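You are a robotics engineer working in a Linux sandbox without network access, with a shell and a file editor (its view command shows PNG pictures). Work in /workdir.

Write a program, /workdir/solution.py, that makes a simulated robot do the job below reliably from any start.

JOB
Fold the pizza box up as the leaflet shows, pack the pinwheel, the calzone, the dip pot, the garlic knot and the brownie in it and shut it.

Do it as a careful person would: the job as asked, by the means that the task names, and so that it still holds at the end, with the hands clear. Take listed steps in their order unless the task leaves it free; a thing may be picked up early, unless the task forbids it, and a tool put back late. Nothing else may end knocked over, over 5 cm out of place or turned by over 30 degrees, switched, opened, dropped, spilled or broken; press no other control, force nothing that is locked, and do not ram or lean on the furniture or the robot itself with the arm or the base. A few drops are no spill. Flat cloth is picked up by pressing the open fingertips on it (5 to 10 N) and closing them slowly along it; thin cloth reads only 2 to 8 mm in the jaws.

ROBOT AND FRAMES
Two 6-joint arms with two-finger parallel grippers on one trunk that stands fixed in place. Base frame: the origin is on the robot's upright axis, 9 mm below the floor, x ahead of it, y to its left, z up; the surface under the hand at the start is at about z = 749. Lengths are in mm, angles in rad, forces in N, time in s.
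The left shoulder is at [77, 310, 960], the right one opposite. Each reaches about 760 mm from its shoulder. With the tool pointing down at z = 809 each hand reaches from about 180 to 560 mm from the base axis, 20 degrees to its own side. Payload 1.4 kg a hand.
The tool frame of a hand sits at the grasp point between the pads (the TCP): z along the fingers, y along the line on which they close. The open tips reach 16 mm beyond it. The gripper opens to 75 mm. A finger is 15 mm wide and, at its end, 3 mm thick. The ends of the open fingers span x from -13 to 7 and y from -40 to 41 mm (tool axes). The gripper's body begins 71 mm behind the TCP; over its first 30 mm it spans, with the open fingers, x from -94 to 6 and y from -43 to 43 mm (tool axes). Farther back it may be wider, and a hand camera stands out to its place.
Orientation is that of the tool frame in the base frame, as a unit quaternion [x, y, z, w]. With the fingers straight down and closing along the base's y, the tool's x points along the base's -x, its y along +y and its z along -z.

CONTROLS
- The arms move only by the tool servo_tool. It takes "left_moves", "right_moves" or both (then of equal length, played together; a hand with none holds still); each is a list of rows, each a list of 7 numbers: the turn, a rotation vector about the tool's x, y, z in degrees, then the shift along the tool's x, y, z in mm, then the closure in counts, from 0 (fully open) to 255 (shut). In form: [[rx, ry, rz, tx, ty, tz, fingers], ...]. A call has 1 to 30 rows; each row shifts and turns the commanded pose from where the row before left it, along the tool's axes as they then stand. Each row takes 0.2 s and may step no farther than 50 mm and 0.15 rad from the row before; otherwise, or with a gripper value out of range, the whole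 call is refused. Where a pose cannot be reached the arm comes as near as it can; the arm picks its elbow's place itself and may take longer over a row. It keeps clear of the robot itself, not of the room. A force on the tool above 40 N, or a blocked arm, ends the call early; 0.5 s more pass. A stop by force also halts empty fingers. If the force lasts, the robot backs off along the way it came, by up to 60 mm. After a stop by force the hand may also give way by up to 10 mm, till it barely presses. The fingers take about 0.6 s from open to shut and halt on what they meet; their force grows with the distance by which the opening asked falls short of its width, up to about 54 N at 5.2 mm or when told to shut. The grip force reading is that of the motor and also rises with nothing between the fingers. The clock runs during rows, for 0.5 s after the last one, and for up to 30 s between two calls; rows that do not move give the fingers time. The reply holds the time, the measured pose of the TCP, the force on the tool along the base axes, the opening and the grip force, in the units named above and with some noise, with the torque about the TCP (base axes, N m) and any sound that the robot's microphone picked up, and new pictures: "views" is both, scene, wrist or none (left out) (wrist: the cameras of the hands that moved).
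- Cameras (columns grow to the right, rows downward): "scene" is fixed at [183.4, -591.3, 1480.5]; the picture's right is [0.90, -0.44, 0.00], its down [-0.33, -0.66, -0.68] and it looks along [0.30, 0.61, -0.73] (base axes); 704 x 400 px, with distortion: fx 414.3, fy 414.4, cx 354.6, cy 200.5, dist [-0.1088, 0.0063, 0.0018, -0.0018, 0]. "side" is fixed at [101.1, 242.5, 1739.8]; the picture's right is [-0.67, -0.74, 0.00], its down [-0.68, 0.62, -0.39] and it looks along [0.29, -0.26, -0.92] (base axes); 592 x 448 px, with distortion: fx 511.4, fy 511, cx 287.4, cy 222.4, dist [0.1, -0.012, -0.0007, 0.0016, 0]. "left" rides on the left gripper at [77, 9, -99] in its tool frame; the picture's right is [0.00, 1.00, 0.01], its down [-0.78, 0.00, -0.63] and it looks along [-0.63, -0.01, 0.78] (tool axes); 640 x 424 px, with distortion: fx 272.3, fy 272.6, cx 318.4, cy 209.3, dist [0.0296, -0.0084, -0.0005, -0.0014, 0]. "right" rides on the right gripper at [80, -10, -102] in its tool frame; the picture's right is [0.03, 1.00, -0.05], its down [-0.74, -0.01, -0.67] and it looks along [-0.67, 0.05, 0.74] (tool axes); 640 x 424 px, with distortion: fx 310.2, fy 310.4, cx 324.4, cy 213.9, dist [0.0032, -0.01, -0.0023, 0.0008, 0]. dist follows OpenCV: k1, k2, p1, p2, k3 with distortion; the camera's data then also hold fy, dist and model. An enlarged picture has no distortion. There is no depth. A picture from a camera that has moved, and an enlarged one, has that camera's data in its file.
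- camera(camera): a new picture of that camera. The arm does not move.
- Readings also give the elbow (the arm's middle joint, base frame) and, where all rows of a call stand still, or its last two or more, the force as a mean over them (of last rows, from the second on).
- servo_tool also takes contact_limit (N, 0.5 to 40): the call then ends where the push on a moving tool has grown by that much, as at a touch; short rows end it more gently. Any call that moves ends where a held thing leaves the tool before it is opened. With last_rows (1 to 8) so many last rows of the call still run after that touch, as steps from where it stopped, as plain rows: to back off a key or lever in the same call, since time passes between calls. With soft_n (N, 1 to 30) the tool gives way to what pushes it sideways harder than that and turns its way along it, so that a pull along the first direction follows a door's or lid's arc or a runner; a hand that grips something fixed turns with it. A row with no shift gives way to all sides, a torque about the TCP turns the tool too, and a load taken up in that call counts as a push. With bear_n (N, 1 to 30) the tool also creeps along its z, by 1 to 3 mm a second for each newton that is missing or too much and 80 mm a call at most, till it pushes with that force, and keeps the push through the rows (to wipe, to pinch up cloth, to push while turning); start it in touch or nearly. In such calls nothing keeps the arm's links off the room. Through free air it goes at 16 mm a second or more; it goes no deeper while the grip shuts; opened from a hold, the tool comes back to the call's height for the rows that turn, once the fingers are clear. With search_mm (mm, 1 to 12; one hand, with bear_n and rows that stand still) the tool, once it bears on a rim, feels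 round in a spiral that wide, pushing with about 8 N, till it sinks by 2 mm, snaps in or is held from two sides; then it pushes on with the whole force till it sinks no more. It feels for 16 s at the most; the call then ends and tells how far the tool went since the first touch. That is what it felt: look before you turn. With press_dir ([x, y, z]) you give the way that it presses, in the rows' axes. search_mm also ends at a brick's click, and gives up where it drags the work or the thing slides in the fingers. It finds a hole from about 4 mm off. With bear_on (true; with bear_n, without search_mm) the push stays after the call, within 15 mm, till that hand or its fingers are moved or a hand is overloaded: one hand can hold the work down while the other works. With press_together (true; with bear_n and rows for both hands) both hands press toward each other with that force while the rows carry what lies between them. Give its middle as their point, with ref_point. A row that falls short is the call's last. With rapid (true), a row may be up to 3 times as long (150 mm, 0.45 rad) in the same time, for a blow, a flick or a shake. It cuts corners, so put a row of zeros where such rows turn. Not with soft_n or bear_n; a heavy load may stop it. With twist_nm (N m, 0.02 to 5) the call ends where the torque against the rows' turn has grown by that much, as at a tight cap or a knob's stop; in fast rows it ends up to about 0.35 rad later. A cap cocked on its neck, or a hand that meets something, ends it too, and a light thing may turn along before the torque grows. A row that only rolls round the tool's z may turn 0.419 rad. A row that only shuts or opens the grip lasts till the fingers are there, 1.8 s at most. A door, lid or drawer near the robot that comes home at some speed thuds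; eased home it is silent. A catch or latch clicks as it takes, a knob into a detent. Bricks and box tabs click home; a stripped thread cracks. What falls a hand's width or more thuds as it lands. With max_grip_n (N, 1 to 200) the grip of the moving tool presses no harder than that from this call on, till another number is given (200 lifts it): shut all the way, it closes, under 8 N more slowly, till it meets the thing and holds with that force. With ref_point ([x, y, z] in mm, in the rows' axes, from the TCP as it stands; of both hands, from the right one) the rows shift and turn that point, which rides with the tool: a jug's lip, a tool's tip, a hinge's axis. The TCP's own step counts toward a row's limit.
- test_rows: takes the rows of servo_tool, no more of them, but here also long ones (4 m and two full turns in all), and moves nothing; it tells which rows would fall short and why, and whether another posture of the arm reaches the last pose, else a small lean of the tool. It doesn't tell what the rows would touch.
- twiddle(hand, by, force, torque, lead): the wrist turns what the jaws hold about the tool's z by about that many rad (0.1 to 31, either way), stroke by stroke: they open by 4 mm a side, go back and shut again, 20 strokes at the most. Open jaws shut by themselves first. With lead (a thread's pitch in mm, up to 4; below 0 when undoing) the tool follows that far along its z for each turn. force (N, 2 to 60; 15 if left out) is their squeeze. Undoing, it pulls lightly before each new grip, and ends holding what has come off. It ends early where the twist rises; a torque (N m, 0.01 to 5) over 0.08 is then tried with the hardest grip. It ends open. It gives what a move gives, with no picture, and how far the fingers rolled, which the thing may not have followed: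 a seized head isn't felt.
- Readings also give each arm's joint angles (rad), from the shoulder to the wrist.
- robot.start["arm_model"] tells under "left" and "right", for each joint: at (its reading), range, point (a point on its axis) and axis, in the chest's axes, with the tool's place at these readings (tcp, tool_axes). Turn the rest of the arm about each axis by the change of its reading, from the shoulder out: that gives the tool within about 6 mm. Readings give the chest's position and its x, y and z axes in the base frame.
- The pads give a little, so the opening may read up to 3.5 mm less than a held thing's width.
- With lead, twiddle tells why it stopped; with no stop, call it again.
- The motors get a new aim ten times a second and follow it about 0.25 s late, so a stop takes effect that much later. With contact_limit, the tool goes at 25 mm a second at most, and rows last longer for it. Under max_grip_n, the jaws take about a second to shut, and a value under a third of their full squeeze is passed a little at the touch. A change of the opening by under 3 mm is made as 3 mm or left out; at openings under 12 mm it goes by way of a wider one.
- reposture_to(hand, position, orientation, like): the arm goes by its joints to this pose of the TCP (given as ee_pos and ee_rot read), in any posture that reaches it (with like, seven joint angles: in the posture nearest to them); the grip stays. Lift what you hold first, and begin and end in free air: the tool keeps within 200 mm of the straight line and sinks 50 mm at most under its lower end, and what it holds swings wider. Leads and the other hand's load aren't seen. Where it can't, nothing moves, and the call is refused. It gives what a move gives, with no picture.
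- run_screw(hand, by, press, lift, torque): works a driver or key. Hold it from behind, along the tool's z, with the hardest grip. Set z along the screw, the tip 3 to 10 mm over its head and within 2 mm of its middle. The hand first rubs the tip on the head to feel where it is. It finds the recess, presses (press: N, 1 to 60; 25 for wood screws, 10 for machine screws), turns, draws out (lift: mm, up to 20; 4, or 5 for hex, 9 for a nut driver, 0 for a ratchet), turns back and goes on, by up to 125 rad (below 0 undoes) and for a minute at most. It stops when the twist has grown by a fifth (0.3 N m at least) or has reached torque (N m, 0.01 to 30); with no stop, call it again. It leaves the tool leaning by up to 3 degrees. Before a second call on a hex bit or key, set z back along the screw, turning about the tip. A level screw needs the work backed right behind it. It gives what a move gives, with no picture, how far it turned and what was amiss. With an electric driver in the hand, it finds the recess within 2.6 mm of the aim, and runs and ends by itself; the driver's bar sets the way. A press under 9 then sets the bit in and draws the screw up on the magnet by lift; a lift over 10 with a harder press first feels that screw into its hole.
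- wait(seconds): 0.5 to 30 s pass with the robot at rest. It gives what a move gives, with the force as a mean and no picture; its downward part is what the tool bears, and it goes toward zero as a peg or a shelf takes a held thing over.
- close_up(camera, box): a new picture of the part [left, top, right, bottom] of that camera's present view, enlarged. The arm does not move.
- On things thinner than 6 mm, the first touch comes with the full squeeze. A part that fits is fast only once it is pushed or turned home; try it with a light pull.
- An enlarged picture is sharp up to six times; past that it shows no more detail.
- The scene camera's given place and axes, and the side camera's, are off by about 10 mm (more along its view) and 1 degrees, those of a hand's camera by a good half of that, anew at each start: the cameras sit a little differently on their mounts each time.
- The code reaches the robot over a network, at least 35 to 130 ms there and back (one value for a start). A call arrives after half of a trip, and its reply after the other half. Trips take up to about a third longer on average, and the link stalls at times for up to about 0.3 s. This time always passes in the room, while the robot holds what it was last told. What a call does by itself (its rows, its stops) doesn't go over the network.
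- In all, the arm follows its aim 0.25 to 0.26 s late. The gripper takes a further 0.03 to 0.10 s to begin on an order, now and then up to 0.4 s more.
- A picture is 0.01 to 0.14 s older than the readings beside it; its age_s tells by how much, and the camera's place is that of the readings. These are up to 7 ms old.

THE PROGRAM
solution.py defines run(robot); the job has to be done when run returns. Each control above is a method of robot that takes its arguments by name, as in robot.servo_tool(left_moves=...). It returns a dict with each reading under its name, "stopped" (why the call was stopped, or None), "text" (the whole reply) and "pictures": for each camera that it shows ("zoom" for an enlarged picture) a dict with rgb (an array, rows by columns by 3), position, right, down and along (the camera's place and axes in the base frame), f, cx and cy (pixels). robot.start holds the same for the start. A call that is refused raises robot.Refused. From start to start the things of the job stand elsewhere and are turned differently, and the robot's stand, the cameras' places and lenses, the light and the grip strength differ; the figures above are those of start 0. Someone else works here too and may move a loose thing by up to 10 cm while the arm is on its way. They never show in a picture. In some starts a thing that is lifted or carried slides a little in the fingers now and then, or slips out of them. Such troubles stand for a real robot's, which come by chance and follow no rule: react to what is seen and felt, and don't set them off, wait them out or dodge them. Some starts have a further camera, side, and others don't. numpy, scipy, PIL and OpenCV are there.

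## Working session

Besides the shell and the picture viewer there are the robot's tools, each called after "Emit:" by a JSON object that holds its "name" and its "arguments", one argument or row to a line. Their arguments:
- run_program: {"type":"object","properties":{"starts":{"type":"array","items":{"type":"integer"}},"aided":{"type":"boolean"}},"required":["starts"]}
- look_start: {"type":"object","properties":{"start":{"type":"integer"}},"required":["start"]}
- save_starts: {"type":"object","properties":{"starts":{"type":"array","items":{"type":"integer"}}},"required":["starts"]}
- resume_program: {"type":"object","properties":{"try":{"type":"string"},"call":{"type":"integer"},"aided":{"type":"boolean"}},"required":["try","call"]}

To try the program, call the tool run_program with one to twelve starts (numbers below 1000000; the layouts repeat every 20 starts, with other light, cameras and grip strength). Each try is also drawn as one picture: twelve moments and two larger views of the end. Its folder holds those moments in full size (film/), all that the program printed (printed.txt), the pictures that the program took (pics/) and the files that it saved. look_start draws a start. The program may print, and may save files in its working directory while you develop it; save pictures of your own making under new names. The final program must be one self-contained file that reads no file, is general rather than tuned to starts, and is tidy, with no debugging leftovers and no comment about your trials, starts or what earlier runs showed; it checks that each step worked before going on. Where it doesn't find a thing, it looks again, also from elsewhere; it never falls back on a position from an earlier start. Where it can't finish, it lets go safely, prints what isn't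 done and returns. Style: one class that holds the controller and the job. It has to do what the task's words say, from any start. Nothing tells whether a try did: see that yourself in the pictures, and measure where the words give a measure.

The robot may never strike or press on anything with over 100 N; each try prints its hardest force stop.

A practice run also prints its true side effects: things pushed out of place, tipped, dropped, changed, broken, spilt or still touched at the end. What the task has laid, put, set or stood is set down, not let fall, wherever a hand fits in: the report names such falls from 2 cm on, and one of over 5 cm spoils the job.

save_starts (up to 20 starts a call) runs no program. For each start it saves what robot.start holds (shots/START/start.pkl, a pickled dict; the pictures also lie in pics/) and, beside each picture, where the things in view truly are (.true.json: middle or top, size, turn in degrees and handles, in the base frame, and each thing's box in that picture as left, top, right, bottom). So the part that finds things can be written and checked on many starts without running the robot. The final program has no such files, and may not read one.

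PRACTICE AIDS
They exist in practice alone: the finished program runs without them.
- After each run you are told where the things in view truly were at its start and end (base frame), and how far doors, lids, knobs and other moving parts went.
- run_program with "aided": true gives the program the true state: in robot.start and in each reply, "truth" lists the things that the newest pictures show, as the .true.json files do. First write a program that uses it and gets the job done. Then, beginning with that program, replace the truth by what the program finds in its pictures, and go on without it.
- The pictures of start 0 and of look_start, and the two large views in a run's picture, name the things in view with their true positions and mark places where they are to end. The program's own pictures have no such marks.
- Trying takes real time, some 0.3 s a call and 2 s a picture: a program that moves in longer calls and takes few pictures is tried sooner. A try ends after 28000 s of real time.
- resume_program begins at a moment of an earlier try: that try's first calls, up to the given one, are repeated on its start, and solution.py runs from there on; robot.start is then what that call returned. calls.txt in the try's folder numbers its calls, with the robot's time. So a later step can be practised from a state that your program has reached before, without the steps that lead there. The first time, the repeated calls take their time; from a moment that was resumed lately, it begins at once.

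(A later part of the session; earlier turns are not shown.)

Emit:
{"name": "run_program", "arguments": {
  "starts": [0,1,2,3,4,6,8,10,11,12,13,15],
  "aided": true
}}

```text
start 0: the program ran to its end; ended at 1435 s after 1374 calls; force stops 0; side effects: none; picture: runs/068_start0/film.png
truly, at the start (base frame, mm): pizza box middle [368.0, -115.0, 750.0], turned 14.0 degrees; pinwheel middle [584.0, 22.0, 762.0], turned -78.0 degrees; pizza box inside top [367.0, -113.0, 752.0], turned 14.0 degrees; calzone middle [562.0, 102.0, 765.0], turned -93.0 degrees; dip pot middle [540.0, 186.0, 763.0], turned 161.0 degrees; garlic knot middle [577.0, -154.0, 764.0], turned -28.0 degrees; brownie middle [578.0, -53.0, 764.0], turned 168.0 degrees; pizza box left side middle [249.0, -145.0, 750.0], turned to 0.0 degrees (shut 90.0, open 0.0); pizza box back wall middle [336.0, 9.0, 750.0], turned to -0.0 degrees (shut 90.0, open 0.0); pizza box left back ear middle [218.0, -22.0, 750.0], turned to 0.0 degrees (shut 90.0, open 0.0); pizza box front wall middle [400.0, -238.0, 750.0], turned to -0.0 degrees (shut 90.0, open 0.0); pizza box left front ear middle [281.0, -269.0, 750.0], turned to -0.0 degrees (shut 90.0, open 0.0); pizza box wall top middle [407.0, -266.0, 750.0], turned to -0.0 degrees (shut 90.0, open 0.0); pizza box right side middle [486.0, -84.0, 750.0], turned to 0.0 degrees (shut 90.0, open 0.0); pizza box inner wall middle [414.0, -293.0, 750.0], turned to 0.0 degrees (shut 90.0, open 0.0); pizza box right back ear middle [454.0, 39.0, 750.0], turned to 0.0 degrees (shut 90.0, open 0.0)
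truly, at the end (base frame, mm): pizza box middle [379.0, -123.0, 750.0], turned 5.0 degrees; pinwheel middle [335.0, -183.0, 761.0], turned -140.0 degrees; pizza box inside top [379.0, -122.0, 752.0], turned 5.0 degrees; calzone middle [329.0, -72.0, 764.0], turned 19.0 degrees; dip pot middle [424.0, -61.0, 762.0], turned 114.0 degrees; garlic knot middle [431.0, -181.0, 763.0], turned 86.0 degrees; brownie middle [416.0, -122.0, 763.0], turned -174.0 degrees; pizza box left front ear middle [321.0, -227.0, 776.0], turned to 89.6 degrees (shut 90.0, open 0.0)
truly, parts that move: pizza box left side turns from 90 (shut) to 0 (open) degrees: 0 at the start, 0 to 151.3 on the way, 90.1 at the end; pizza box back wall turns from 90 (shut) to 0 (open) degrees: -0 at the start, -1 to 90.5 on the way, 87.6 at the end; pizza box left back ear turns from 90 (shut) to 0 (open) degrees: 0 at the start, -46 to 154 on the way, 89.5 at the end; pizza box front wall turns from 90 (shut) to 0 (open) degrees: -0 at the start, -0.2 to 90.6 on the way, 89.5 at the end; pizza box left front ear turns from 90 (shut) to 0 (open) degrees: -0 at the start, -46.1 to 159.4 on the way, 89.6 at the end; pizza box wall top turns from 90 (shut) to 0 (open) degrees: -0 at the start, -0.1 to 98.4 on the way, 81.2 at the end; pizza box right side turns from 90 (shut) to 0 (open) degrees: 0 at the start, 0 to 150.6 on the way, 90.1 at the end; pizza box inner wall turns from 90 (shut) to 0 (open) degrees: 0 at the start, -0.1 to 108.6 on the way, 97.9 at the end
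The box is folded, packed and shut.

start 1: the program ran to its end; ended at 3356 s after 2830 calls; force stops 0; side effects: none; picture: runs/068_start1/film.png
truly, at the start (base frame, mm): pizza box middle [339.0, -169.0, 741.0], turned 5.0 degrees; pinwheel middle [559.0, -52.0, 753.0], turned 37.0 degrees; pizza box inside top [338.0, -168.0, 742.0], turned 5.0 degrees; calzone middle [573.0, 32.0, 755.0], turned -120.0 degrees; dip pot middle [563.0, 113.0, 754.0], turned 114.0 degrees; garlic knot middle [559.0, -190.0, 754.0], turned 51.0 degrees; brownie middle [584.0, -114.0, 753.0], turned -158.0 degrees; pizza box front wall middle [349.0, -296.0, 741.0], turned to -0.0 degrees (shut 90.0, open 0.0); pizza box wall top middle [351.0, -325.0, 741.0], turned to -0.0 degrees (shut 90.0, open 0.0); pizza box left side middle [217.0, -179.0, 741.0], turned to 0.0 degrees (shut 90.0, open 0.0); pizza box left front ear middle [227.0, -306.0, 741.0], turned to -0.0 degrees (shut 90.0, open 0.0); pizza box inner wall middle [354.0, -353.0, 741.0], turned to 0.0 degrees (shut 90.0, open 0.0); pizza box right side middle [460.0, -159.0, 741.0], turned to 0.0 degrees (shut 90.0, open 0.0); pizza box right front ear middle [471.0, -286.0, 741.0], turned to -0.0 degrees (shut 90.0, open 0.0); pizza box back wall middle [328.0, -42.0, 741.0], turned to -0.0 degrees (shut 90.0, open 0.0); pizza box left back ear middle [207.0, -53.0, 741.0], turned to 0.0 degrees (shut 90.0, open 0.0)
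truly, at the end (base frame, mm): pizza box middle [336.0, -275.0, 741.0], turned -12.0 degrees; pinwheel middle [268.0, -287.0, 752.0], turned -25.0 degrees; pizza box inside top [337.0, -274.0, 742.0], turned -12.0 degrees; calzone middle [279.0, -333.0, 755.0], turned -7.0 degrees; dip pot middle [399.0, -306.0, 753.0], turned -40.0 degrees; garlic knot middle [389.0, -355.0, 753.0], turned -148.0 degrees; brownie middle [348.0, -335.0, 753.0], turned -115.0 degrees; pizza box left front ear middle [249.0, -357.0, 767.0], turned to 89.6 degrees (shut 90.0, open 0.0); pizza box wall top middle [315.0, -372.0, 792.0], turned to 83.8 degrees (shut 90.0, open 0.0); pizza box front wall middle [315.0, -375.0, 766.0], turned to 89.5 degrees (shut 90.0, open 0.0); pizza box inner wall middle [316.0, -368.0, 767.0], turned to 95.4 degrees (shut 90.0, open 0.0); pizza box right front ear middle [382.0, -386.0, 767.0], turned to 89.6 degrees (shut 90.0, open 0.0); pizza box left side middle [241.0, -255.0, 766.0], turned to 89.0 degrees (shut 90.0, open 0.0); pizza box lid flap middle [355.0, -187.0, 963.0], turned to 72.2 degrees (shut 90.0, open 0.0)
truly, parts that move: pizza box front wall turns from 90 (shut) to 0 (open) degrees: -0 at the start, -0 to 90.6 on the way, 89.5 at the end; pizza box wall top turns from 90 (shut) to 0 (open) degrees: -0 at the start, -0 to 97.9 on the way, 83.8 at the end; pizza box left side turns from 90 (shut) to 0 (open) degrees: 0 at the start, 0 to 144.9 on the way, 89 at the end; pizza box left front ear turns from 90 (shut) to 0 (open) degrees: -0 at the start, -24.2 to 160.9 on the way, 89.6 at the end; pizza box inner wall turns from 90 (shut) to 0 (open) degrees: 0 at the start, 0 to 104.6 on the way, 95.4 at the end; pizza box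 right side turns from 90 (shut) to 0 (open) degrees: 0 at the start, 0 to 144.5 on the way, 88.8 at the end; pizza box right front ear turns from 90 (shut) to 0 (open) degrees: -0 at the start, -23.3 to 157.8 on the way, 89.6 at the end; pizza box back wall turns from 90 (shut) to 0 (open) degrees: -0 at the start, -0.8 to 72.3 on the way, 35.1 at the end
Could not shut the box: the lid does not stay shut
Could not shut the box: the lid does not stay shut
Not done: shut the box

start 2: the program ran to its end; ended at 1446 s after 1438 calls; force stops 0; side effects: none; picture: runs/068_start2/film.png
truly, at the start (base frame, mm): pizza box middle [340.0, 48.0, 750.0], turned 16.0 degrees; pinwheel middle [560.0, 58.0, 761.0], turned -17.0 degrees; pizza box inside top [340.0, 49.0, 751.0], turned 16.0 degrees; calzone middle [542.0, 135.0, 764.0], turned -107.0 degrees; dip pot middle [534.0, 264.0, 763.0], turned 129.0 degrees; garlic knot middle [565.0, -23.0, 765.0], turned 177.0 degrees; brownie middle [568.0, -94.0, 763.0], turned 126.0 degrees; pizza box left front ear middle [257.0, -108.0, 750.0], turned to -0.0 degrees (shut 90.0, open 0.0); pizza box left side middle [223.0, 15.0, 750.0], turned to 0.0 degrees (shut 90.0, open 0.0); pizza box front wall middle [374.0, -75.0, 750.0], turned to -0.0 degrees (shut 90.0, open 0.0); pizza box wall top middle [382.0, -103.0, 750.0], turned to -0.0 degrees (shut 90.0, open 0.0); pizza box back wall middle [306.0, 170.0, 750.0], turned to -0.0 degrees (shut 90.0, open 0.0); pizza box inner wall middle [390.0, -130.0, 750.0], turned to 0.0 degrees (shut 90.0, open 0.0); pizza box left back ear middle [189.0, 137.0, 750.0], turned to 0.0 degrees (shut 90.0, open 0.0); pizza box lid middle [273.0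, 288.0, 750.0], turned to 0.0 degrees (shut 90.0, open 0.0); pizza box right back ear middle [424.0, 203.0, 750.0], turned to 0.0 degrees (shut 90.0, open 0.0)
truly, at the end (base frame, mm): pizza box middle [377.0, -92.0, 750.0], turned 8.0 degrees; pinwheel middle [416.0, -32.0, 760.0], turned -79.0 degrees; pizza box inside top [377.0, -91.0, 751.0], turned 8.0 degrees; calzone middle [323.0, -49.0, 763.0], turned 37.0 degrees; dip pot middle [337.0, -150.0, 762.0], turned 114.0 degrees; garlic knot middle [437.0, -141.0, 764.0], turned 82.0 degrees; brownie middle [382.0, -87.0, 762.0], turned 128.0 degrees; pizza box left front ear middle [324.0, -199.0, 775.0], turned to 89.6 degrees (shut 90.0, open 0.0); pizza box wall top middle [391.0, -190.0, 801.0], turned to 83.0 degrees (shut 90.0, open 0.0); pizza box front wall middle [391.0, -193.0, 775.0], turned to 89.5 degrees (shut 90.0, open 0.0); pizza box inner wall middle [390.0, -186.0, 776.0], turned to 96.1 degrees (shut 90.0, open 0.0); pizza box lid flap middle [390.0, -183.0, 773.0], turned to 88.1 degrees (shut 90.0, open 0.0)
truly, parts that move: pizza box left front ear turns from 90 (shut) to 0 (open) degrees: -0 at the start, -28.1 to 155.4 on the way, 89.6 at the end; pizza box left side turns from 90 (shut) to 0 (open) degrees: 0 at the start, 0 to 147 on the way, 89.5 at the end; pizza box front wall turns from 90 (shut) to 0 (open) degrees: -0 at the start, -0.2 to 90.5 on the way, 89.5 at the end; pizza box wall top turns from 90 (shut) to 0 (open) degrees: -0 at the start, -0.1 to 98.4 on the way, 83 at the end; pizza box back wall turns from 90 (shut) to 0 (open) degrees: -0 at the start, -1.1 to 90.5 on the way, 89.8 at the end; pizza box inner wall turns from 90 (shut) to 0 (open) degrees: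 0 at the start, 0 to 104.9 on the way, 96.1 at the end; pizza box left back ear turns from 90 (shut) to 0 (open) degrees: 0 at the start, -28.1 to 150.8 on the way, 89.6 at the end; pizza box lid turns from 90 (shut) to 0 (open) degrees: 0 at the start, -2.4 to 92.1 on the way, 92.1 at the end
The box is folded, packed and shut.

start 3: the program ran to its end; ended at 1747 s after 1668 calls; force stops 0; side effects: none; picture: runs/068_start3/film.png
truly, at the start (base frame, mm): pizza box middle [312.0, -59.0, 732.0], turned 7.0 degrees; pinwheel middle [555.0, -39.0, 744.0], turned 19.0 degrees; pizza box inside top [312.0, -58.0, 734.0], turned 7.0 degrees; calzone middle [555.0, 29.0, 746.0], turned 27.0 degrees; dip pot middle [585.0, 98.0, 745.0], turned -81.0 degrees; garlic knot middle [532.0, -184.0, 747.0], turned 153.0 degrees; brownie middle [556.0, -121.0, 745.0], turned 123.0 degrees; pizza box wall top middle [333.0, -214.0, 732.0], turned to -0.0 degrees (shut 90.0, open 0.0); pizza box inner wall middle [336.0, -242.0, 732.0], turned to 0.0 degrees (shut 90.0, open 0.0); pizza box front wall middle [329.0, -186.0, 732.0], turned to -0.0 degrees (shut 90.0, open 0.0); pizza box left front ear middle [208.0, -202.0, 732.0], turned to -0.0 degrees (shut 90.0, open 0.0); pizza box right front ear middle [450.0, -170.0, 732.0], turned to -0.0 degrees (shut 90.0, open 0.0); pizza box lid flap middle [265.0, 304.0, 732.0], turned to 0.0 degrees (shut 90.0, open 0.0); pizza box left side middle [191.0, -75.0, 732.0], turned to 0.0 degrees (shut 90.0, open 0.0); pizza box right side middle [434.0, -44.0, 732.0], turned to 0.0 degrees (shut 90.0, open 0.0); pizza box right lid wing middle [391.0, 206.0, 732.0], turned to 0.0 degrees (shut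 90.0, open 0.0)
truly, at the end (base frame, mm): pizza box middle [361.0, -104.0, 732.0], turned 10.0 degrees; pinwheel middle [405.0, -38.0, 743.0], turned -9.0 degrees; pizza box inside top [360.0, -102.0, 734.0], turned 10.0 degrees; calzone middle [310.0, -57.0, 745.0], turned 63.0 degrees; dip pot middle [417.0, -147.0, 744.0], turned -103.0 degrees; garlic knot middle [312.0, -168.0, 746.0], turned -82.0 degrees; brownie middle [351.0, -121.0, 744.0], turned 160.0 degrees; pizza box left front ear middle [311.0, -212.0, 758.0], turned to 89.6 degrees (shut 90.0, open 0.0); pizza box wall top middle [377.0, -201.0, 784.0], turned to 82.6 degrees (shut 90.0, open 0.0); pizza box front wall middle [378.0, -204.0, 758.0], turned to 89.5 degrees (shut 90.0, open 0.0); pizza box inner wall middle [377.0, -197.0, 759.0], turned to 96.5 degrees (shut 90.0, open 0.0); pizza box lid flap middle [376.0, -192.0, 756.0], turned to 85.7 degrees (shut 90.0, open 0.0)
truly, parts that move: pizza box wall top turns from 90 (shut) to 0 (open) degrees: -0 at the start, -0 to 98.2 on the way, 82.6 at the end; pizza box inner wall turns from 90 (shut) to 0 (open) degrees: 0 at the start, 0 to 105.8 on the way, 96.5 at the end; pizza box front wall turns from 90 (shut) to 0 (open) degrees: -0 at the start, -0 to 90.5 on the way, 89.5 at the end; pizza box left front ear turns from 90 (shut) to 0 (open) degrees: -0 at the start, -73.6 to 160.9 on the way, 89.6 at the end; pizza box right front ear turns from 90 (shut) to 0 (open) degrees: -0 at the start, -25 to 160.7 on the way, 89.6 at the end; pizza box lid flap turns from 90 (shut) to 0 (open) degrees: 0 at the start, -21.6 to 117.9 on the way, 85.7 at the end; pizza box left side turns from 90 (shut) to 0 (open) degrees: 0 at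 the start, 0 to 159.6 on the way, 89.3 at the end; pizza box right side turns from 90 (shut) to 0 (open) degrees: 0 at the start, 0 to 145.2 on the way, 90 at the end
The box is folded, packed and shut.

start 4: the program ran to its end; ended at 1436 s after 1408 calls; force stops 0; side effects: none; picture: runs/068_start4/film.png
truly, at the start (base frame, mm): pizza box middle [344.0, -75.0, 744.0], turned 3.0 degrees; pinwheel middle [575.0, 39.0, 755.0], turned 5.0 degrees; pizza box inside top [344.0, -73.0, 745.0], turned 3.0 degrees; calzone middle [559.0, -47.0, 757.0], turned -98.0 degrees; dip pot middle [587.0, -142.0, 757.0], turned -87.0 degrees; garlic knot middle [561.0, -227.0, 758.0], turned -171.0 degrees; brownie middle [565.0, -312.0, 758.0], turned -118.0 degrees; pizza box wall top middle [352.0, -230.0, 744.0], turned to -0.0 degrees (shut 90.0, open 0.0); pizza box inner wall middle [354.0, -259.0, 744.0], turned to 0.0 degrees (shut 90.0, open 0.0); pizza box front wall middle [351.0, -202.0, 744.0], turned to -0.0 degrees (shut 90.0, open 0.0); pizza box left front ear middle [229.0, -208.0, 744.0], turned to -0.0 degrees (shut 90.0, open 0.0); pizza box lid flap middle [325.0, 292.0, 744.0], turned to 0.0 degrees (shut 90.0, open 0.0); pizza box right front ear middle [473.0, -196.0, 744.0], turned to -0.0 degrees (shut 90.0, open 0.0); pizza box left side middle [222.0, -81.0, 744.0], turned to 0.0 degrees (shut 90.0, open 0.0); pizza box right side middle [466.0, -68.0, 744.0], turned to 0.0 degrees (shut 90.0, open 0.0); pizza box right lid wing middle [443.0, 184.0, 744.0], turned to 0.0 degrees (shut 90.0, open 0.0)
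truly, at the end (base frame, mm): pizza box middle [371.0, -137.0, 744.0], turned 4.0 degrees; pinwheel middle [421.0, -80.0, 755.0], turned 114.0 degrees; pizza box inside top [371.0, -135.0, 745.0], turned 4.0 degrees; calzone middle [327.0, -188.0, 756.0], turned 157.0 degrees; dip pot middle [321.0, -86.0, 756.0], turned -112.0 degrees; garlic knot middle [430.0, -190.0, 757.0], turned 51.0 degrees; brownie middle [376.0, -136.0, 757.0], turned -161.0 degrees; pizza box left front ear middle [311.0, -240.0, 769.0], turned to 89.6 degrees (shut 90.0, open 0.0); pizza box wall top middle [378.0, -235.0, 795.0], turned to 83.1 degrees (shut 90.0, open 0.0); pizza box front wall middle [378.0, -239.0, 770.0], turned to 89.5 degrees (shut 90.0, open 0.0); pizza box inner wall middle [378.0, -232.0, 771.0], turned to 96.1 degrees (shut 90.0, open 0.0); pizza box lid flap middle [377.0, -227.0, 769.0], turned to 85.9 degrees (shut 90.0, open 0.0); pizza box right front ear middle [445.0, -231.0, 770.0], turned to 89.6 degrees (shut 90.0, open 0.0); pizza box left side middle [275.0, -144.0, 770.0], turned to 90.4 degrees (shut 90.0, open 0.0); pizza box left lid wing middle [279.0, -139.0, 772.0], turned to 88.7 degrees (shut 90.0, open 0.0)
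truly, parts that move: pizza box wall top turns from 90 (shut) to 0 (open) degrees: -0 at the start, -0.1 to 98.5 on the way, 83.1 at the end; pizza box inner wall turns from 90 (shut) to 0 (open) degrees: 0 at the start, -0.1 to 109.1 on the way, 96.1 at the end; pizza box front wall turns from 90 (shut) to 0 (open) degrees: -0 at the start, -0.4 to 90.5 on the way, 89.5 at the end; pizza box left front ear turns from 90 (shut) to 0 (open) degrees: -0 at the start, -27.9 to 154.6 on the way, 89.6 at the end; pizza box lid flap turns from 90 (shut) to 0 (open) degrees: 0 at the start, -19.1 to 113.7 on the way, 85.9 at the end; pizza box right front ear turns from 90 (shut) to 0 (open) degrees: -0 at the start, -27.1 to 154.6 on the way, 89.6 at the end; pizza box left side turns from 90 (shut) to 0 (open) degrees: 0 at the start, 0 to 146.9 on the way, 90.4 at the end; pizza box right side turns from 90 (shut) to 0 (open) degrees: 0 at the start, 0 to 145.9 on the way, 89.7 at the end
The box is folded, packed and shut.

start 6: the program ran to its end; ended at 1588 s after 1466 calls; force stops 0; side effects: none; picture: runs/068_start6/film.png
truly, at the start (base frame, mm): pizza box middle [322.0, -16.0, 748.0], turned 9.0 degrees; pinwheel middle [603.0, -59.0, 760.0], turned -176.0 degrees; pizza box inside top [322.0, -14.0, 749.0], turned 9.0 degrees; calzone middle [522.0, 191.0, 762.0], turned 177.0 degrees; dip pot middle [556.0, 117.0, 761.0], turned -125.0 degrees; garlic knot middle [558.0, 48.0, 762.0], turned -120.0 degrees; brownie middle [524.0, 278.0, 761.0], turned -74.0 degrees; pizza box lid middle [281.0, 230.0, 748.0], turned to 0.0 degrees (shut 90.0, open 0.0); pizza box right lid wing middle [391.0, 252.0, 748.0], turned to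 0.0 degrees (shut 90.0, open 0.0); pizza box back wall middle [301.0, 110.0, 748.0], turned to -0.0 degrees (shut 90.0, open 0.0); pizza box lid flap middle [261.0, 346.0, 748.0], turned to 0.0 degrees (shut 90.0, open 0.0); pizza box right back ear middle [421.0, 129.0, 748.0], turned to 0.0 degrees (shut 90.0, open 0.0); pizza box left lid wing middle [170.0, 215.0, 748.0], turned to 0.0 degrees (shut 90.0, open 0.0); pizza box left front ear middle [222.0, -162.0, 748.0], turned to -0.0 degrees (shut 90.0, open 0.0); pizza box left side middle [201.0, -36.0, 748.0], turned to 0.0 degrees (shut 90.0, open 0.0); pizza box front wall middle [343.0, -141.0, 748.0], turned to -0.0 degrees (shut 90.0, open 0.0)
truly, at the end (base frame, mm): pizza box middle [369.0, -91.0, 748.0], turned 9.0 degrees; pinwheel middle [412.0, -28.0, 759.0], turned -136.0 degrees; pizza box inside top [369.0, -90.0, 749.0], turned 9.0 degrees; calzone middle [318.0, -46.0, 761.0], turned 28.0 degrees; dip pot middle [331.0, -149.0, 760.0], turned -148.0 degrees; garlic knot middle [427.0, -136.0, 761.0], turned -110.0 degrees; brownie middle [382.0, -67.0, 760.0], turned 54.0 degrees
truly, parts that move: pizza box lid turns from 90 (shut) to 0 (open) degrees: 0 at the start, -2.4 to 92.3 on the way, 92.3 at the end; pizza box right lid wing turns from 90 (shut) to 0 (open) degrees: 0 at the start, 0 to 153.2 on the way, 89.2 at the end; pizza box back wall turns from 90 (shut) to 0 (open) degrees: -0 at the start, -0.9 to 90.5 on the way, 89.7 at the end; pizza box lid flap turns from 90 (shut) to 0 (open) degrees: 0 at the start, -18.5 to 116.8 on the way, 87.9 at the end; pizza box right back ear turns from 90 (shut) to 0 (open) degrees: 0 at the start, -27.9 to 159.1 on the way, 89.6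 at the end; pizza box left lid wing turns from 90 (shut) to 0 (open) degrees: 0 at the start, -0.4 to 153.1 on the way, 89.1 at the end; pizza box left front ear turns from 90 (shut) to 0 (open) degrees: -0 at the start, -21.3 to 154.8 on the way, 89.6 at the end; pizza box left side turns from 90 (shut) to 0 (open) degrees: 0 at the start, 0 to 143.8 on the way, 89.5 at the end
The box is folded, packed and shut.

start 8: the program ran to its end; ended at 3811 s after 3155 calls; force stops 0; side effects: pz pinwheel broken; picture: runs/068_start8/film.png
truly, at the start (base frame, mm): pizza box middle [290.0, -203.0, 733.0], turned -6.0 degrees; pinwheel middle [522.0, -76.0, 745.0], turned 143.0 degrees; pizza box inside top [290.0, -202.0, 735.0], turned -6.0 degrees; calzone middle [550.0, 113.0, 748.0], turned -36.0 degrees; dip pot middle [543.0, 42.0, 746.0], turned 141.0 degrees; garlic knot middle [513.0, -22.0, 747.0], turned -26.0 degrees; brownie middle [537.0, 229.0, 747.0], turned -3.0 degrees; pizza box back wall middle [303.0, -77.0, 733.0], turned to -0.0 degrees (shut 90.0, open 0.0); pizza box left side middle [168.0, -190.0, 733.0], turned to 0.0 degrees (shut 90.0, open 0.0); pizza box right side middle [411.0, -216.0, 733.0], turned to 0.0 degrees (shut 90.0, open 0.0); pizza box left back ear middle [182.0, -64.0, 733.0], turned to 0.0 degrees (shut 90.0, open 0.0); pizza box right back ear middle [424.0, -90.0, 733.0], turned to 0.0 degrees (shut 90.0, open 0.0); pizza box front wall middle [276.0, -330.0, 733.0], turned to -0.0 degrees (shut 90.0, open 0.0); pizza box wall top middle [273.0, -359.0, 733.0], turned to -0.0 degrees (shut 90.0, open 0.0); pizza box left front ear middle [155.0, -317.0, 733.0], turned to -0.0 degrees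 (shut 90.0, open 0.0); pizza box right front ear middle [398.0, -343.0, 733.0], turned to -0.0 degrees (shut 90.0, open 0.0)
truly, at the end (base frame, mm): pizza box middle [328.0, -295.0, 733.0], turned -7.0 degrees; pinwheel middle [353.0, -327.0, 743.0], turned 80.0 degrees; pizza box inside top [328.0, -294.0, 735.0], turned -7.0 degrees; calzone middle [392.0, -263.0, 747.0], turned -63.0 degrees; dip pot middle [274.0, -268.0, 745.0], turned 137.0 degrees; garlic knot middle [263.0, -361.0, 746.0], turned -92.0 degrees; brownie middle [273.0, -317.0, 746.0], turned -85.0 degrees; pizza box wall top middle [316.0, -393.0, 785.0], turned to 80.0 degrees (shut 90.0, open 0.0); pizza box left front ear middle [249.0, -385.0, 759.0], turned to 89.6 degrees (shut 90.0, open 0.0); pizza box front wall middle [316.0, -396.0, 759.0], turned to 89.5 degrees (shut 90.0, open 0.0); pizza box inner wall middle [317.0, -389.0, 760.0], turned to 99.1 degrees (shut 90.0, open 0.0); pizza box right front ear middle [383.0, -401.0, 759.0], turned to 89.9 degrees (shut 90.0, open 0.0); pizza box left side middle [232.0, -284.0, 759.0], turned to 90.1 degrees (shut 90.0, open 0.0); pizza box right side middle [424.0, -307.0, 759.0], turned to 88.6 degrees (shut 90.0, open 0.0); pizza box left back ear middle [272.0, -189.0, 759.0], turned to 88.9 degrees (shut 90.0, open 0.0); pizza box left lid wing middle [256.0, -123.0, 862.0], turned to 88.5 degrees (shut 90.0, open 0.0)
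truly, parts that move: pizza box back wall turns from 90 (shut) to 0 (open) degrees: -0 at the start, -1.4 to 60.6 on the way, 34 at the end; pizza box left side turns from 90 (shut) to 0 (open) degrees: 0 at the start, 0 to 149.8 on the way, 90.1 at the end; pizza box right side turns from 90 (shut) to 0 (open) degrees: 0 at the start, 0 to 145.5 on the way, 88.6 at the end; pizza box left back ear turns from 90 (shut) to 0 (open) degrees: 0 at the start, -40.8 to 153.2 on the way, 88.9 at the end; pizza box right back ear turns from 90 (shut) to 0 (open) degrees: 0 at the start, -26 to 153.7 on the way, 88.1 at the end; pizza box front wall turns from 90 (shut) to 0 (open) degrees: -0 at the start, -0 to 90.6 on the way, 89.5 at the end; pizza box wall top turns from 90 (shut) to 0 (open) degrees: -0 at the start, -0 to 98.4 on the way, 80 at the end; pizza box left front ear turns from 90 (shut) to 0 (open) degrees: -0 at the start, -40.8 to 155.4 on the way, 89.6 at the end
Could not pack the food: not in the box: pinwheel
Could not shut the box: the lid does not stay shut
Could not shut the box: the lid does not stay shut
Not done: shut the box

start 10: the program ran to its end; ended at 1674 s after 1517 calls; force stops 0; side effects: none; picture: runs/068_start10/film.png
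truly, at the start (base frame, mm): pizza box middle [437.0, -101.0, 738.0], turned 6.0 degrees; pinwheel middle [641.0, 40.0, 749.0], turned 118.0 degrees; pizza box inside top [437.0, -99.0, 739.0], turned 6.0 degrees; calzone middle [637.0, 119.0, 751.0], turned -124.0 degrees; dip pot middle [636.0, -41.0, 751.0], turned 35.0 degrees; garlic knot middle [662.0, -129.0, 751.0], turned 130.0 degrees; brownie middle [594.0, 212.0, 750.0], turned -63.0 degrees; pizza box left lid wing middle [297.0, 138.0, 738.0], turned to 0.0 degrees (shut 90.0, open 0.0); pizza box left side middle [315.0, -115.0, 738.0], turned to 0.0 degrees (shut 90.0, open 0.0); pizza box left front ear middle [330.0, -241.0, 738.0], turned to -0.0 degrees (shut 90.0, open 0.0); pizza box lid middle [409.0, 147.0, 738.0], turned to 0.0 degrees (shut 90.0, open 0.0); pizza box left back ear middle [302.0, 11.0, 738.0], turned to 0.0 degrees (shut 90.0, open 0.0); pizza box lid flap middle [396.0, 263.0, 738.0], turned to 0.0 degrees (shut 90.0, open 0.0); pizza box back wall middle [423.0, 25.0, 738.0], turned to -0.0 degrees (shut 90.0, open 0.0); pizza box front wall middle [451.0, -228.0, 738.0], turned to -0.0 degrees (shut 90.0, open 0.0); pizza box wall top middle [454.0, -256.0, 738.0], turned to -0.0 degrees (shut 90.0, open 0.0)
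truly, at the end (base frame, mm): pizza box middle [425.0, -85.0, 738.0], turned 11.0 degrees; pinwheel middle [486.0, -129.0, 749.0], turned 135.0 degrees; pizza box inside top [424.0, -84.0, 739.0], turned 11.0 degrees; calzone middle [367.0, -37.0, 751.0], turned 75.0 degrees; dip pot middle [466.0, -19.0, 750.0], turned 23.0 degrees; garlic knot middle [387.0, -144.0, 750.0], turned -161.0 degrees; brownie middle [437.0, -96.0, 749.0], turned -49.0 degrees
truly, parts that move: pizza box left lid wing turns from 90 (shut) to 0 (open) degrees: 0 at the start, -0.2 to 153.4 on the way, 89.1 at the end; pizza box left side turns from 90 (shut) to 0 (open) degrees: 0 at the start, 0 to 144.5 on the way, 89.7 at the end; pizza box left front ear turns from 90 (shut) to 0 (open) degrees: -0 at the start, -23.1 to 159.6 on the way, 89.6 at the end; pizza box lid turns from 90 (shut) to 0 (open) degrees: 0 at the start, -2.1 to 94.3 on the way, 94.3 at the end; pizza box left back ear turns from 90 (shut) to 0 (open) degrees: 0 at the start, -23 to 156 on the way, 89.5 at the end; pizza box lid flap turns from 90 (shut) to 0 (open) degrees: 0 at the start, -18.8 to 113.5 on the way, 85.4 at the end; pizza box back wall turns from 90 (shut) to 0 (open) degrees: -0 at the start, -1 to 90.5 on the way, 87.6 at the end; pizza box front wall turns from 90 (shut) to 0 (open) degrees: -0 at the start, -0.2 to 90.6 on the way, 89.5 at the end
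The box is folded, packed and shut.

start 11: the program ran to its end; ended at 3363 s after 2640 calls; force stops 0; side effects: none; picture: runs/068_start11/film.png
truly, at the start (base frame, mm): pizza box middle [371.0, -123.0, 739.0], turned -12.0 degrees; pinwheel middle [600.0, -138.0, 752.0], turned -144.0 degrees; pizza box inside top [371.0, -122.0, 741.0], turned -12.0 degrees; calzone middle [628.0, -80.0, 752.0], turned -29.0 degrees; dip pot middle [645.0, -12.0, 753.0], turned -134.0 degrees; garlic knot middle [596.0, -296.0, 754.0], turned -2.0 degrees; brownie middle [611.0, -204.0, 752.0], turned 30.0 degrees; pizza box front wall middle [344.0, -248.0, 739.0], turned to -0.0 degrees (shut 90.0, open 0.0); pizza box wall top middle [338.0, -276.0, 739.0], turned to -0.0 degrees (shut 90.0, open 0.0); pizza box inner wall middle [332.0, -304.0, 739.0], turned to 0.0 degrees (shut 90.0, open 0.0); pizza box left front ear middle [224.0, -222.0, 739.0], turned to -0.0 degrees (shut 90.0, open 0.0); pizza box right front ear middle [463.0, -274.0, 739.0], turned to -0.0 degrees (shut 90.0, open 0.0); pizza box left side middle [251.0, -98.0, 739.0], turned to 0.0 degrees (shut 90.0, open 0.0); pizza box lid flap middle [448.0, 235.0, 739.0], turned to 0.0 degrees (shut 90.0, open 0.0); pizza box right side middle [490.0, -149.0, 739.0], turned to 0.0 degrees (shut 90.0, open 0.0); pizza box back wall middle [398.0, 1.0, 739.0], turned to -0.0 degrees (shut 90.0, open 0.0)
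truly, at the end (base frame, mm): pizza box middle [340.0, -283.0, 739.0], turned -12.0 degrees; pinwheel middle [373.0, -259.0, 751.0], turned -166.0 degrees; pizza box inside top [340.0, -281.0, 741.0], turned -12.0 degrees; calzone middle [303.0, -217.0, 751.0], turned 9.0 degrees; dip pot middle [375.0, -341.0, 752.0], turned 89.0 degrees; garlic knot middle [279.0, -341.0, 753.0], turned 112.0 degrees; brownie middle [304.0, -297.0, 751.0], turned 63.0 degrees; pizza box wall top middle [319.0, -379.0, 791.0], turned to 80.6 degrees (shut 90.0, open 0.0); pizza box left front ear middle [253.0, -365.0, 765.0], turned to 89.6 degrees (shut 90.0, open 0.0); pizza box front wall middle [318.0, -382.0, 765.0], turned to 89.5 degrees (shut 90.0, open 0.0); pizza box inner wall middle [320.0, -375.0, 766.0], turned to 98.5 degrees (shut 90.0, open 0.0); pizza box right front ear middle [385.0, -393.0, 765.0], turned to 89.9 degrees (shut 90.0, open 0.0); pizza box left side middle [246.0, -262.0, 765.0], turned to 89.8 degrees (shut 90.0, open 0.0); pizza box right side middle [435.0, -304.0, 765.0], turned to 88.6 degrees (shut 90.0, open 0.0); pizza box left lid wing middle [279.0, -130.0, 878.0], turned to 89.6 degrees (shut 90.0, open 0.0); pizza box lid flap middle [374.0, -128.0, 980.0], turned to 58.2 degrees (shut 90.0, open 0.0)
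truly, parts that move: pizza box front wall turns from 90 (shut) to 0 (open) degrees: -0 at the start, -0.2 to 90.6 on the way, 89.5 at the end; pizza box wall top turns from 90 (shut) to 0 (open) degrees: -0 at the start, -0.1 to 98.2 on the way, 80.6 at the end; pizza box inner wall turns from 90 (shut) to 0 (open) degrees: 0 at the start, 0 to 109.2 on the way, 98.5 at the end; pizza box left front ear turns from 90 (shut) to 0 (open) degrees: -0 at the start, -34.7 to 156.6 on the way, 89.6 at the end; pizza box right front ear turns from 90 (shut) to 0 (open) degrees: -0 at the start, -27.9 to 149.9 on the way, 89.9 at the end; pizza box left side turns from 90 (shut) to 0 (open) degrees: 0 at the start, 0 to 148.4 on the way, 89.8 at the end; pizza box lid flap turns from 90 (shut) to 0 (open) degrees: 0 at the start, -17.5 to 99.2 on the way, 58.2 at the end; pizza box right side turns from 90 (shut) to 0 (open) degrees: 0 at the start, 0 to 146.4 on the way, 88.6 at the end
Could not shut the box: the lid does not stay shut
Could not shut the box: the lid does not stay shut
Not done: shut the box

start 12: the program ran to its end; ended at 1876 s after 1720 calls; force stops 0; side effects: none; picture: runs/068_start12/film.png
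truly, at the start (base frame, mm): pizza box middle [275.0, -63.0, 745.0], turned -4.0 degrees; pinwheel middle [514.0, -85.0, 756.0], turned -29.0 degrees; pizza box inside top [276.0, -61.0, 746.0], turned -4.0 degrees; calzone middle [533.0, -18.0, 758.0], turned 150.0 degrees; dip pot middle [464.0, -151.0, 757.0], turned -106.0 degrees; garlic knot middle [445.0, -217.0, 758.0], turned 126.0 degrees; brownie middle [545.0, 72.0, 757.0], turned -62.0 degrees; pizza box back wall middle [285.0, 64.0, 745.0], turned to -0.0 degrees (shut 90.0, open 0.0); pizza box left back ear middle [164.0, 73.0, 745.0], turned to 0.0 degrees (shut 90.0, open 0.0); pizza box lid middle [295.0, 186.0, 745.0], turned to 0.0 degrees (shut 90.0, open 0.0); pizza box wall top middle [263.0, -218.0, 745.0], turned to -0.0 degrees (shut 90.0, open 0.0); pizza box inner wall middle [261.0, -247.0, 745.0], turned to 0.0 degrees (shut 90.0, open 0.0); pizza box front wall middle [266.0, -189.0, 745.0], turned to -0.0 degrees (shut 90.0, open 0.0); pizza box right back ear middle [407.0, 54.0, 745.0], turned to 0.0 degrees (shut 90.0, open 0.0); pizza box right front ear middle [387.0, -199.0, 745.0], turned to -0.0 degrees (shut 90.0, open 0.0); pizza box left lid wing middle [183.0, 198.0, 745.0], turned to 0.0 degrees (shut 90.0, open 0.0)
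truly, at the end (base frame, mm): pizza box middle [288.0, -111.0, 745.0], turned 4.0 degrees; pinwheel middle [349.0, -56.0, 756.0], turned -30.0 degrees; pizza box inside top [288.0, -109.0, 746.0], turned 4.0 degrees; calzone middle [235.0, -67.0, 757.0], turned 63.0 degrees; dip pot middle [347.0, -159.0, 756.0], turned 128.0 degrees; garlic knot middle [230.0, -168.0, 757.0], turned -81.0 degrees; brownie middle [283.0, -130.0, 756.0], turned 4.0 degrees; pizza box wall top middle [294.0, -209.0, 796.0], turned to 79.4 degrees (shut 90.0, open 0.0); pizza box left front ear middle [227.0, -213.0, 770.0], turned to 89.6 degrees (shut 90.0, open 0.0); pizza box front wall middle [294.0, -212.0, 770.0], turned to 89.5 degrees (shut 90.0, open 0.0); pizza box inner wall middle [294.0, -205.0, 772.0], turned to 99.7 degrees (shut 90.0, open 0.0); pizza box lid flap middle [293.0, -201.0, 768.0], turned to 85.6 degrees (shut 90.0, open 0.0); pizza box right front ear middle [361.0, -205.0, 770.0], turned to 89.6 degrees (shut 90.0, open 0.0)
truly, parts that move: pizza box back wall turns from 90 (shut) to 0 (open) degrees: -0 at the start, -1.3 to 90.5 on the way, 87.6 at the end; pizza box left back ear turns from 90 (shut) to 0 (open) degrees: 0 at the start, -26.7 to 158.7 on the way, 89.8 at the end; pizza box lid turns from 90 (shut) to 0 (open) degrees: 0 at the start, -2.3 to 94.2 on the way, 94.2 at the end; pizza box wall top turns from 90 (shut) to 0 (open) degrees: -0 at the start, -0 to 98.3 on the way, 79.4 at the end; pizza box inner wall turns from 90 (shut) to 0 (open) degrees: 0 at the start, 0 to 110.6 on the way, 99.7 at the end; pizza box front wall turns from 90 (shut) to 0 (open) degrees: -0 at the start, -0 to 90.6 on the way, 89.5 at the end;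 pizza box right back ear turns from 90 (shut) to 0 (open) degrees: 0 at the start, -72.6 to 153.9 on the way, 89.5 at the end; pizza box right front ear turns from 90 (shut) to 0 (open) degrees: -0 at the start, -72.7 to 157.3 on the way, 89.6 at the end
The box is folded, packed and shut.

start 13: the program ran to its end; ended at 1747 s after 1722 calls; force stops 1, the hardest at 40 N; side effects: none; picture: runs/068_start13/film.png
truly, at the start (base frame, mm): pizza box middle [389.0, 25.0, 745.0], turned 9.0 degrees; pinwheel middle [646.0, -25.0, 757.0], turned -138.0 degrees; pizza box inside top [389.0, 27.0, 746.0], turned 9.0 degrees; calzone middle [580.0, 199.0, 758.0], turned 164.0 degrees; dip pot middle [587.0, 104.0, 758.0], turned -101.0 degrees; garlic knot middle [633.0, 52.0, 759.0], turned -48.0 degrees; brownie middle [560.0, 283.0, 757.0], turned 170.0 degrees; pizza box lid flap middle [331.0, 387.0, 745.0], turned to 0.0 degrees (shut 90.0, open 0.0); pizza box lid middle [350.0, 271.0, 745.0], turned to 0.0 degrees (shut 90.0, open 0.0); pizza box left lid wing middle [238.0, 257.0, 745.0], turned to 0.0 degrees (shut 90.0, open 0.0); pizza box inner wall middle [418.0, -157.0, 745.0], turned to 0.0 degrees (shut 90.0, open 0.0); pizza box right lid wing middle [460.0, 292.0, 745.0], turned to 0.0 degrees (shut 90.0, open 0.0); pizza box wall top middle [414.0, -129.0, 745.0], turned to -0.0 degrees (shut 90.0, open 0.0); dinner fork middle [591.0, -695.0, 716.0], turned 13.0 degrees; pizza box left front ear middle [289.0, -120.0, 745.0], turned to -0.0 degrees (shut 90.0, open 0.0); pizza box front wall middle [409.0, -101.0, 745.0], turned to -0.0 degrees (shut 90.0, open 0.0)
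truly, at the end (base frame, mm): pizza box middle [341.0, -71.0, 745.0], turned 13.0 degrees; pinwheel middle [411.0, -113.0, 756.0], turned 160.0 degrees; pizza box inside top [340.0, -69.0, 746.0], turned 13.0 degrees; calzone middle [273.0, -34.0, 757.0], turned 42.0 degrees; dip pot middle [377.0, -12.0, 757.0], turned -2.0 degrees; garlic knot middle [293.0, -139.0, 758.0], turned -135.0 degrees; brownie middle [335.0, -53.0, 756.0], turned 102.0 degrees; pizza box left front ear middle [297.0, -181.0, 770.0], turned to 89.6 degrees (shut 90.0, open 0.0); pizza box wall top middle [362.0, -167.0, 796.0], turned to 87.5 degrees (shut 90.0, open 0.0); pizza box front wall middle [363.0, -170.0, 770.0], turned to 89.4 degrees (shut 90.0, open 0.0); pizza box inner wall middle [361.0, -163.0, 771.0], turned to 91.7 degrees (shut 90.0, open 0.0)
truly, parts that move: pizza box lid flap turns from 90 (shut) to 0 (open) degrees: 0 at the start, -18.8 to 122 on the way, 85.5 at the end; pizza box lid turns from 90 (shut) to 0 (open) degrees: 0 at the start, -2 to 94.2 on the way, 94.2 at the end; pizza box left lid wing turns from 90 (shut) to 0 (open) degrees: 0 at the start, 0 to 153.2 on the way, 89.1 at the end; pizza box inner wall turns from 90 (shut) to 0 (open) degrees: 0 at the start, -0.1 to 104.8 on the way, 91.7 at the end; pizza box right lid wing turns from 90 (shut) to 0 (open) degrees: 0 at the start, 0 to 154.2 on the way, 89.7 at the end; pizza box wall top turns from 90 (shut) to 0 (open) degrees: -0 at the start, -0.1 to 98.4 on the way, 87.5 at the end; pizza box left front ear turns from 90 (shut) to 0 (open) degrees: -0 at the start, -65.4 to 156.1 on the way, 89.6 at the end; pizza box front wall turns from 90 (shut) to 0 (open) degrees: -0 at the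 start, -0.2 to 90.6 on the way, 89.4 at the end
The box is folded, packed and shut.

start 15: the program ran to its end; ended at 1282 s after 1058 calls; force stops 1, the hardest at 40 N; side effects: none; picture: runs/068_start15/film.png
truly, at the start (base frame, mm): pizza box middle [303.0, -4.0, 740.0], turned -21.0 degrees; pinwheel middle [545.0, -19.0, 752.0], turned 53.0 degrees; pizza box inside top [304.0, -2.0, 742.0], turned -21.0 degrees; calzone middle [557.0, 51.0, 755.0], turned -141.0 degrees; dip pot middle [584.0, 169.0, 754.0], turned 148.0 degrees; garlic knot middle [546.0, -86.0, 755.0], turned 139.0 degrees; brownie middle [505.0, -160.0, 753.0], turned -36.0 degrees; pizza box right front ear middle [370.0, -167.0, 740.0], turned to -0.0 degrees (shut 90.0, open 0.0); pizza box lid middle [394.0, 228.0, 740.0], turned to 0.0 degrees (shut 90.0, open 0.0); pizza box back wall middle [350.0, 115.0, 740.0], turned to -0.0 degrees (shut 90.0, open 0.0); pizza box left lid wing middle [291.0, 273.0, 740.0], turned to 0.0 degrees (shut 90.0, open 0.0); pizza box left back ear middle [236.0, 159.0, 740.0], turned to 0.0 degrees (shut 90.0, open 0.0); pizza box wall top middle [246.0, -149.0, 740.0], turned to -0.0 degrees (shut 90.0, open 0.0); pizza box front wall middle [257.0, -122.0, 740.0], turned to -0.0 degrees (shut 90.0, open 0.0); pizza box inner wall middle [236.0, -175.0, 740.0], turned to 0.0 degrees (shut 90.0, open 0.0); pizza box right lid wing middle [500.0, 191.0, 740.0], turned to 0.0 degrees (shut 90.0, open 0.0)
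truly, at the end (base frame, mm): pizza box middle [370.0, -183.0, 740.0], turned 5.0 degrees; pinwheel middle [552.0, -20.0, 752.0], turned 54.0 degrees; pizza box inside top [370.0, -181.0, 742.0], turned 5.0 degrees; calzone middle [562.0, 50.0, 755.0], turned -139.0 degrees; dip pot middle [585.0, 169.0, 754.0], turned 150.0 degrees; garlic knot middle [555.0, -88.0, 755.0], turned 141.0 degrees; brownie middle [517.0, -162.0, 753.0], turned -35.0 degrees; pizza box lid flap middle [341.0, 120.0, 910.0], turned to 1.4 degrees (shut 90.0, open 0.0); pizza box left lid wing middle [238.0, 25.0, 834.0], turned to 0.2 degrees (shut 90.0, open 0.0); pizza box lid middle [350.0, 33.0, 832.0], turned to 8.3 degrees (shut 90.0, open 0.0); pizza box left side middle [274.0, -192.0, 766.0], turned to 90.3 degrees (shut 90.0, open 0.0); pizza box left front ear middle [312.0, -287.0, 766.0], turned to 89.6 degrees (shut 90.0, open 0.0); pizza box wall top middle [379.0, -281.0, 792.0], turned to 80.7 degrees (shut 90.0, open 0.0); pizza box right lid wing middle [461.0, 46.0, 834.0], turned to 0.1 degrees (shut 90.0, open 0.0); pizza box left back ear middle [293.0, -91.0, 766.0], turned to 88.0 degrees (shut 90.0, open 0.0); pizza box inner wall middle [379.0, -277.0, 767.0], turned to 98.4 degrees (shut 90.0, open 0.0)
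truly, parts that move: pizza box right front ear turns from 90 (shut) to 0 (open) degrees: -0 at the start, -29.9 to 154.6 on the way, 89.6 at the end; pizza box lid turns from 90 (shut) to 0 (open) degrees: 0 at the start, -2.6 to 25.5 on the way, 8.3 at the end; pizza box back wall turns from 90 (shut) to 0 (open) degrees: -0 at the start, -2.1 to 34 on the way, 33 at the end; pizza box left lid wing turns from 90 (shut) to 0 (open) degrees: 0 at the start, 0 to 0.2 on the way, 0.2 at the end; pizza box left back ear turns from 90 (shut) to 0 (open) degrees: 0 at the start, -27.9 to 158.6 on the way, 88 at the end; pizza box wall top turns from 90 (shut) to 0 (open) degrees: -0 at the start, -0 to 97.4 on the way, 80.7 at the end; pizza box front wall turns from 90 (shut) to 0 (open) degrees: -0 at the start, -0 to 90.6 on the way, 89.5 at the end; pizza box inner wall turns from 90 (shut) to 0 (open) degrees: 0 at the start, -0.1 to 107.8 on the way, 98.4 at the end
Could not fold the lid: the near wing does not stay folded
```

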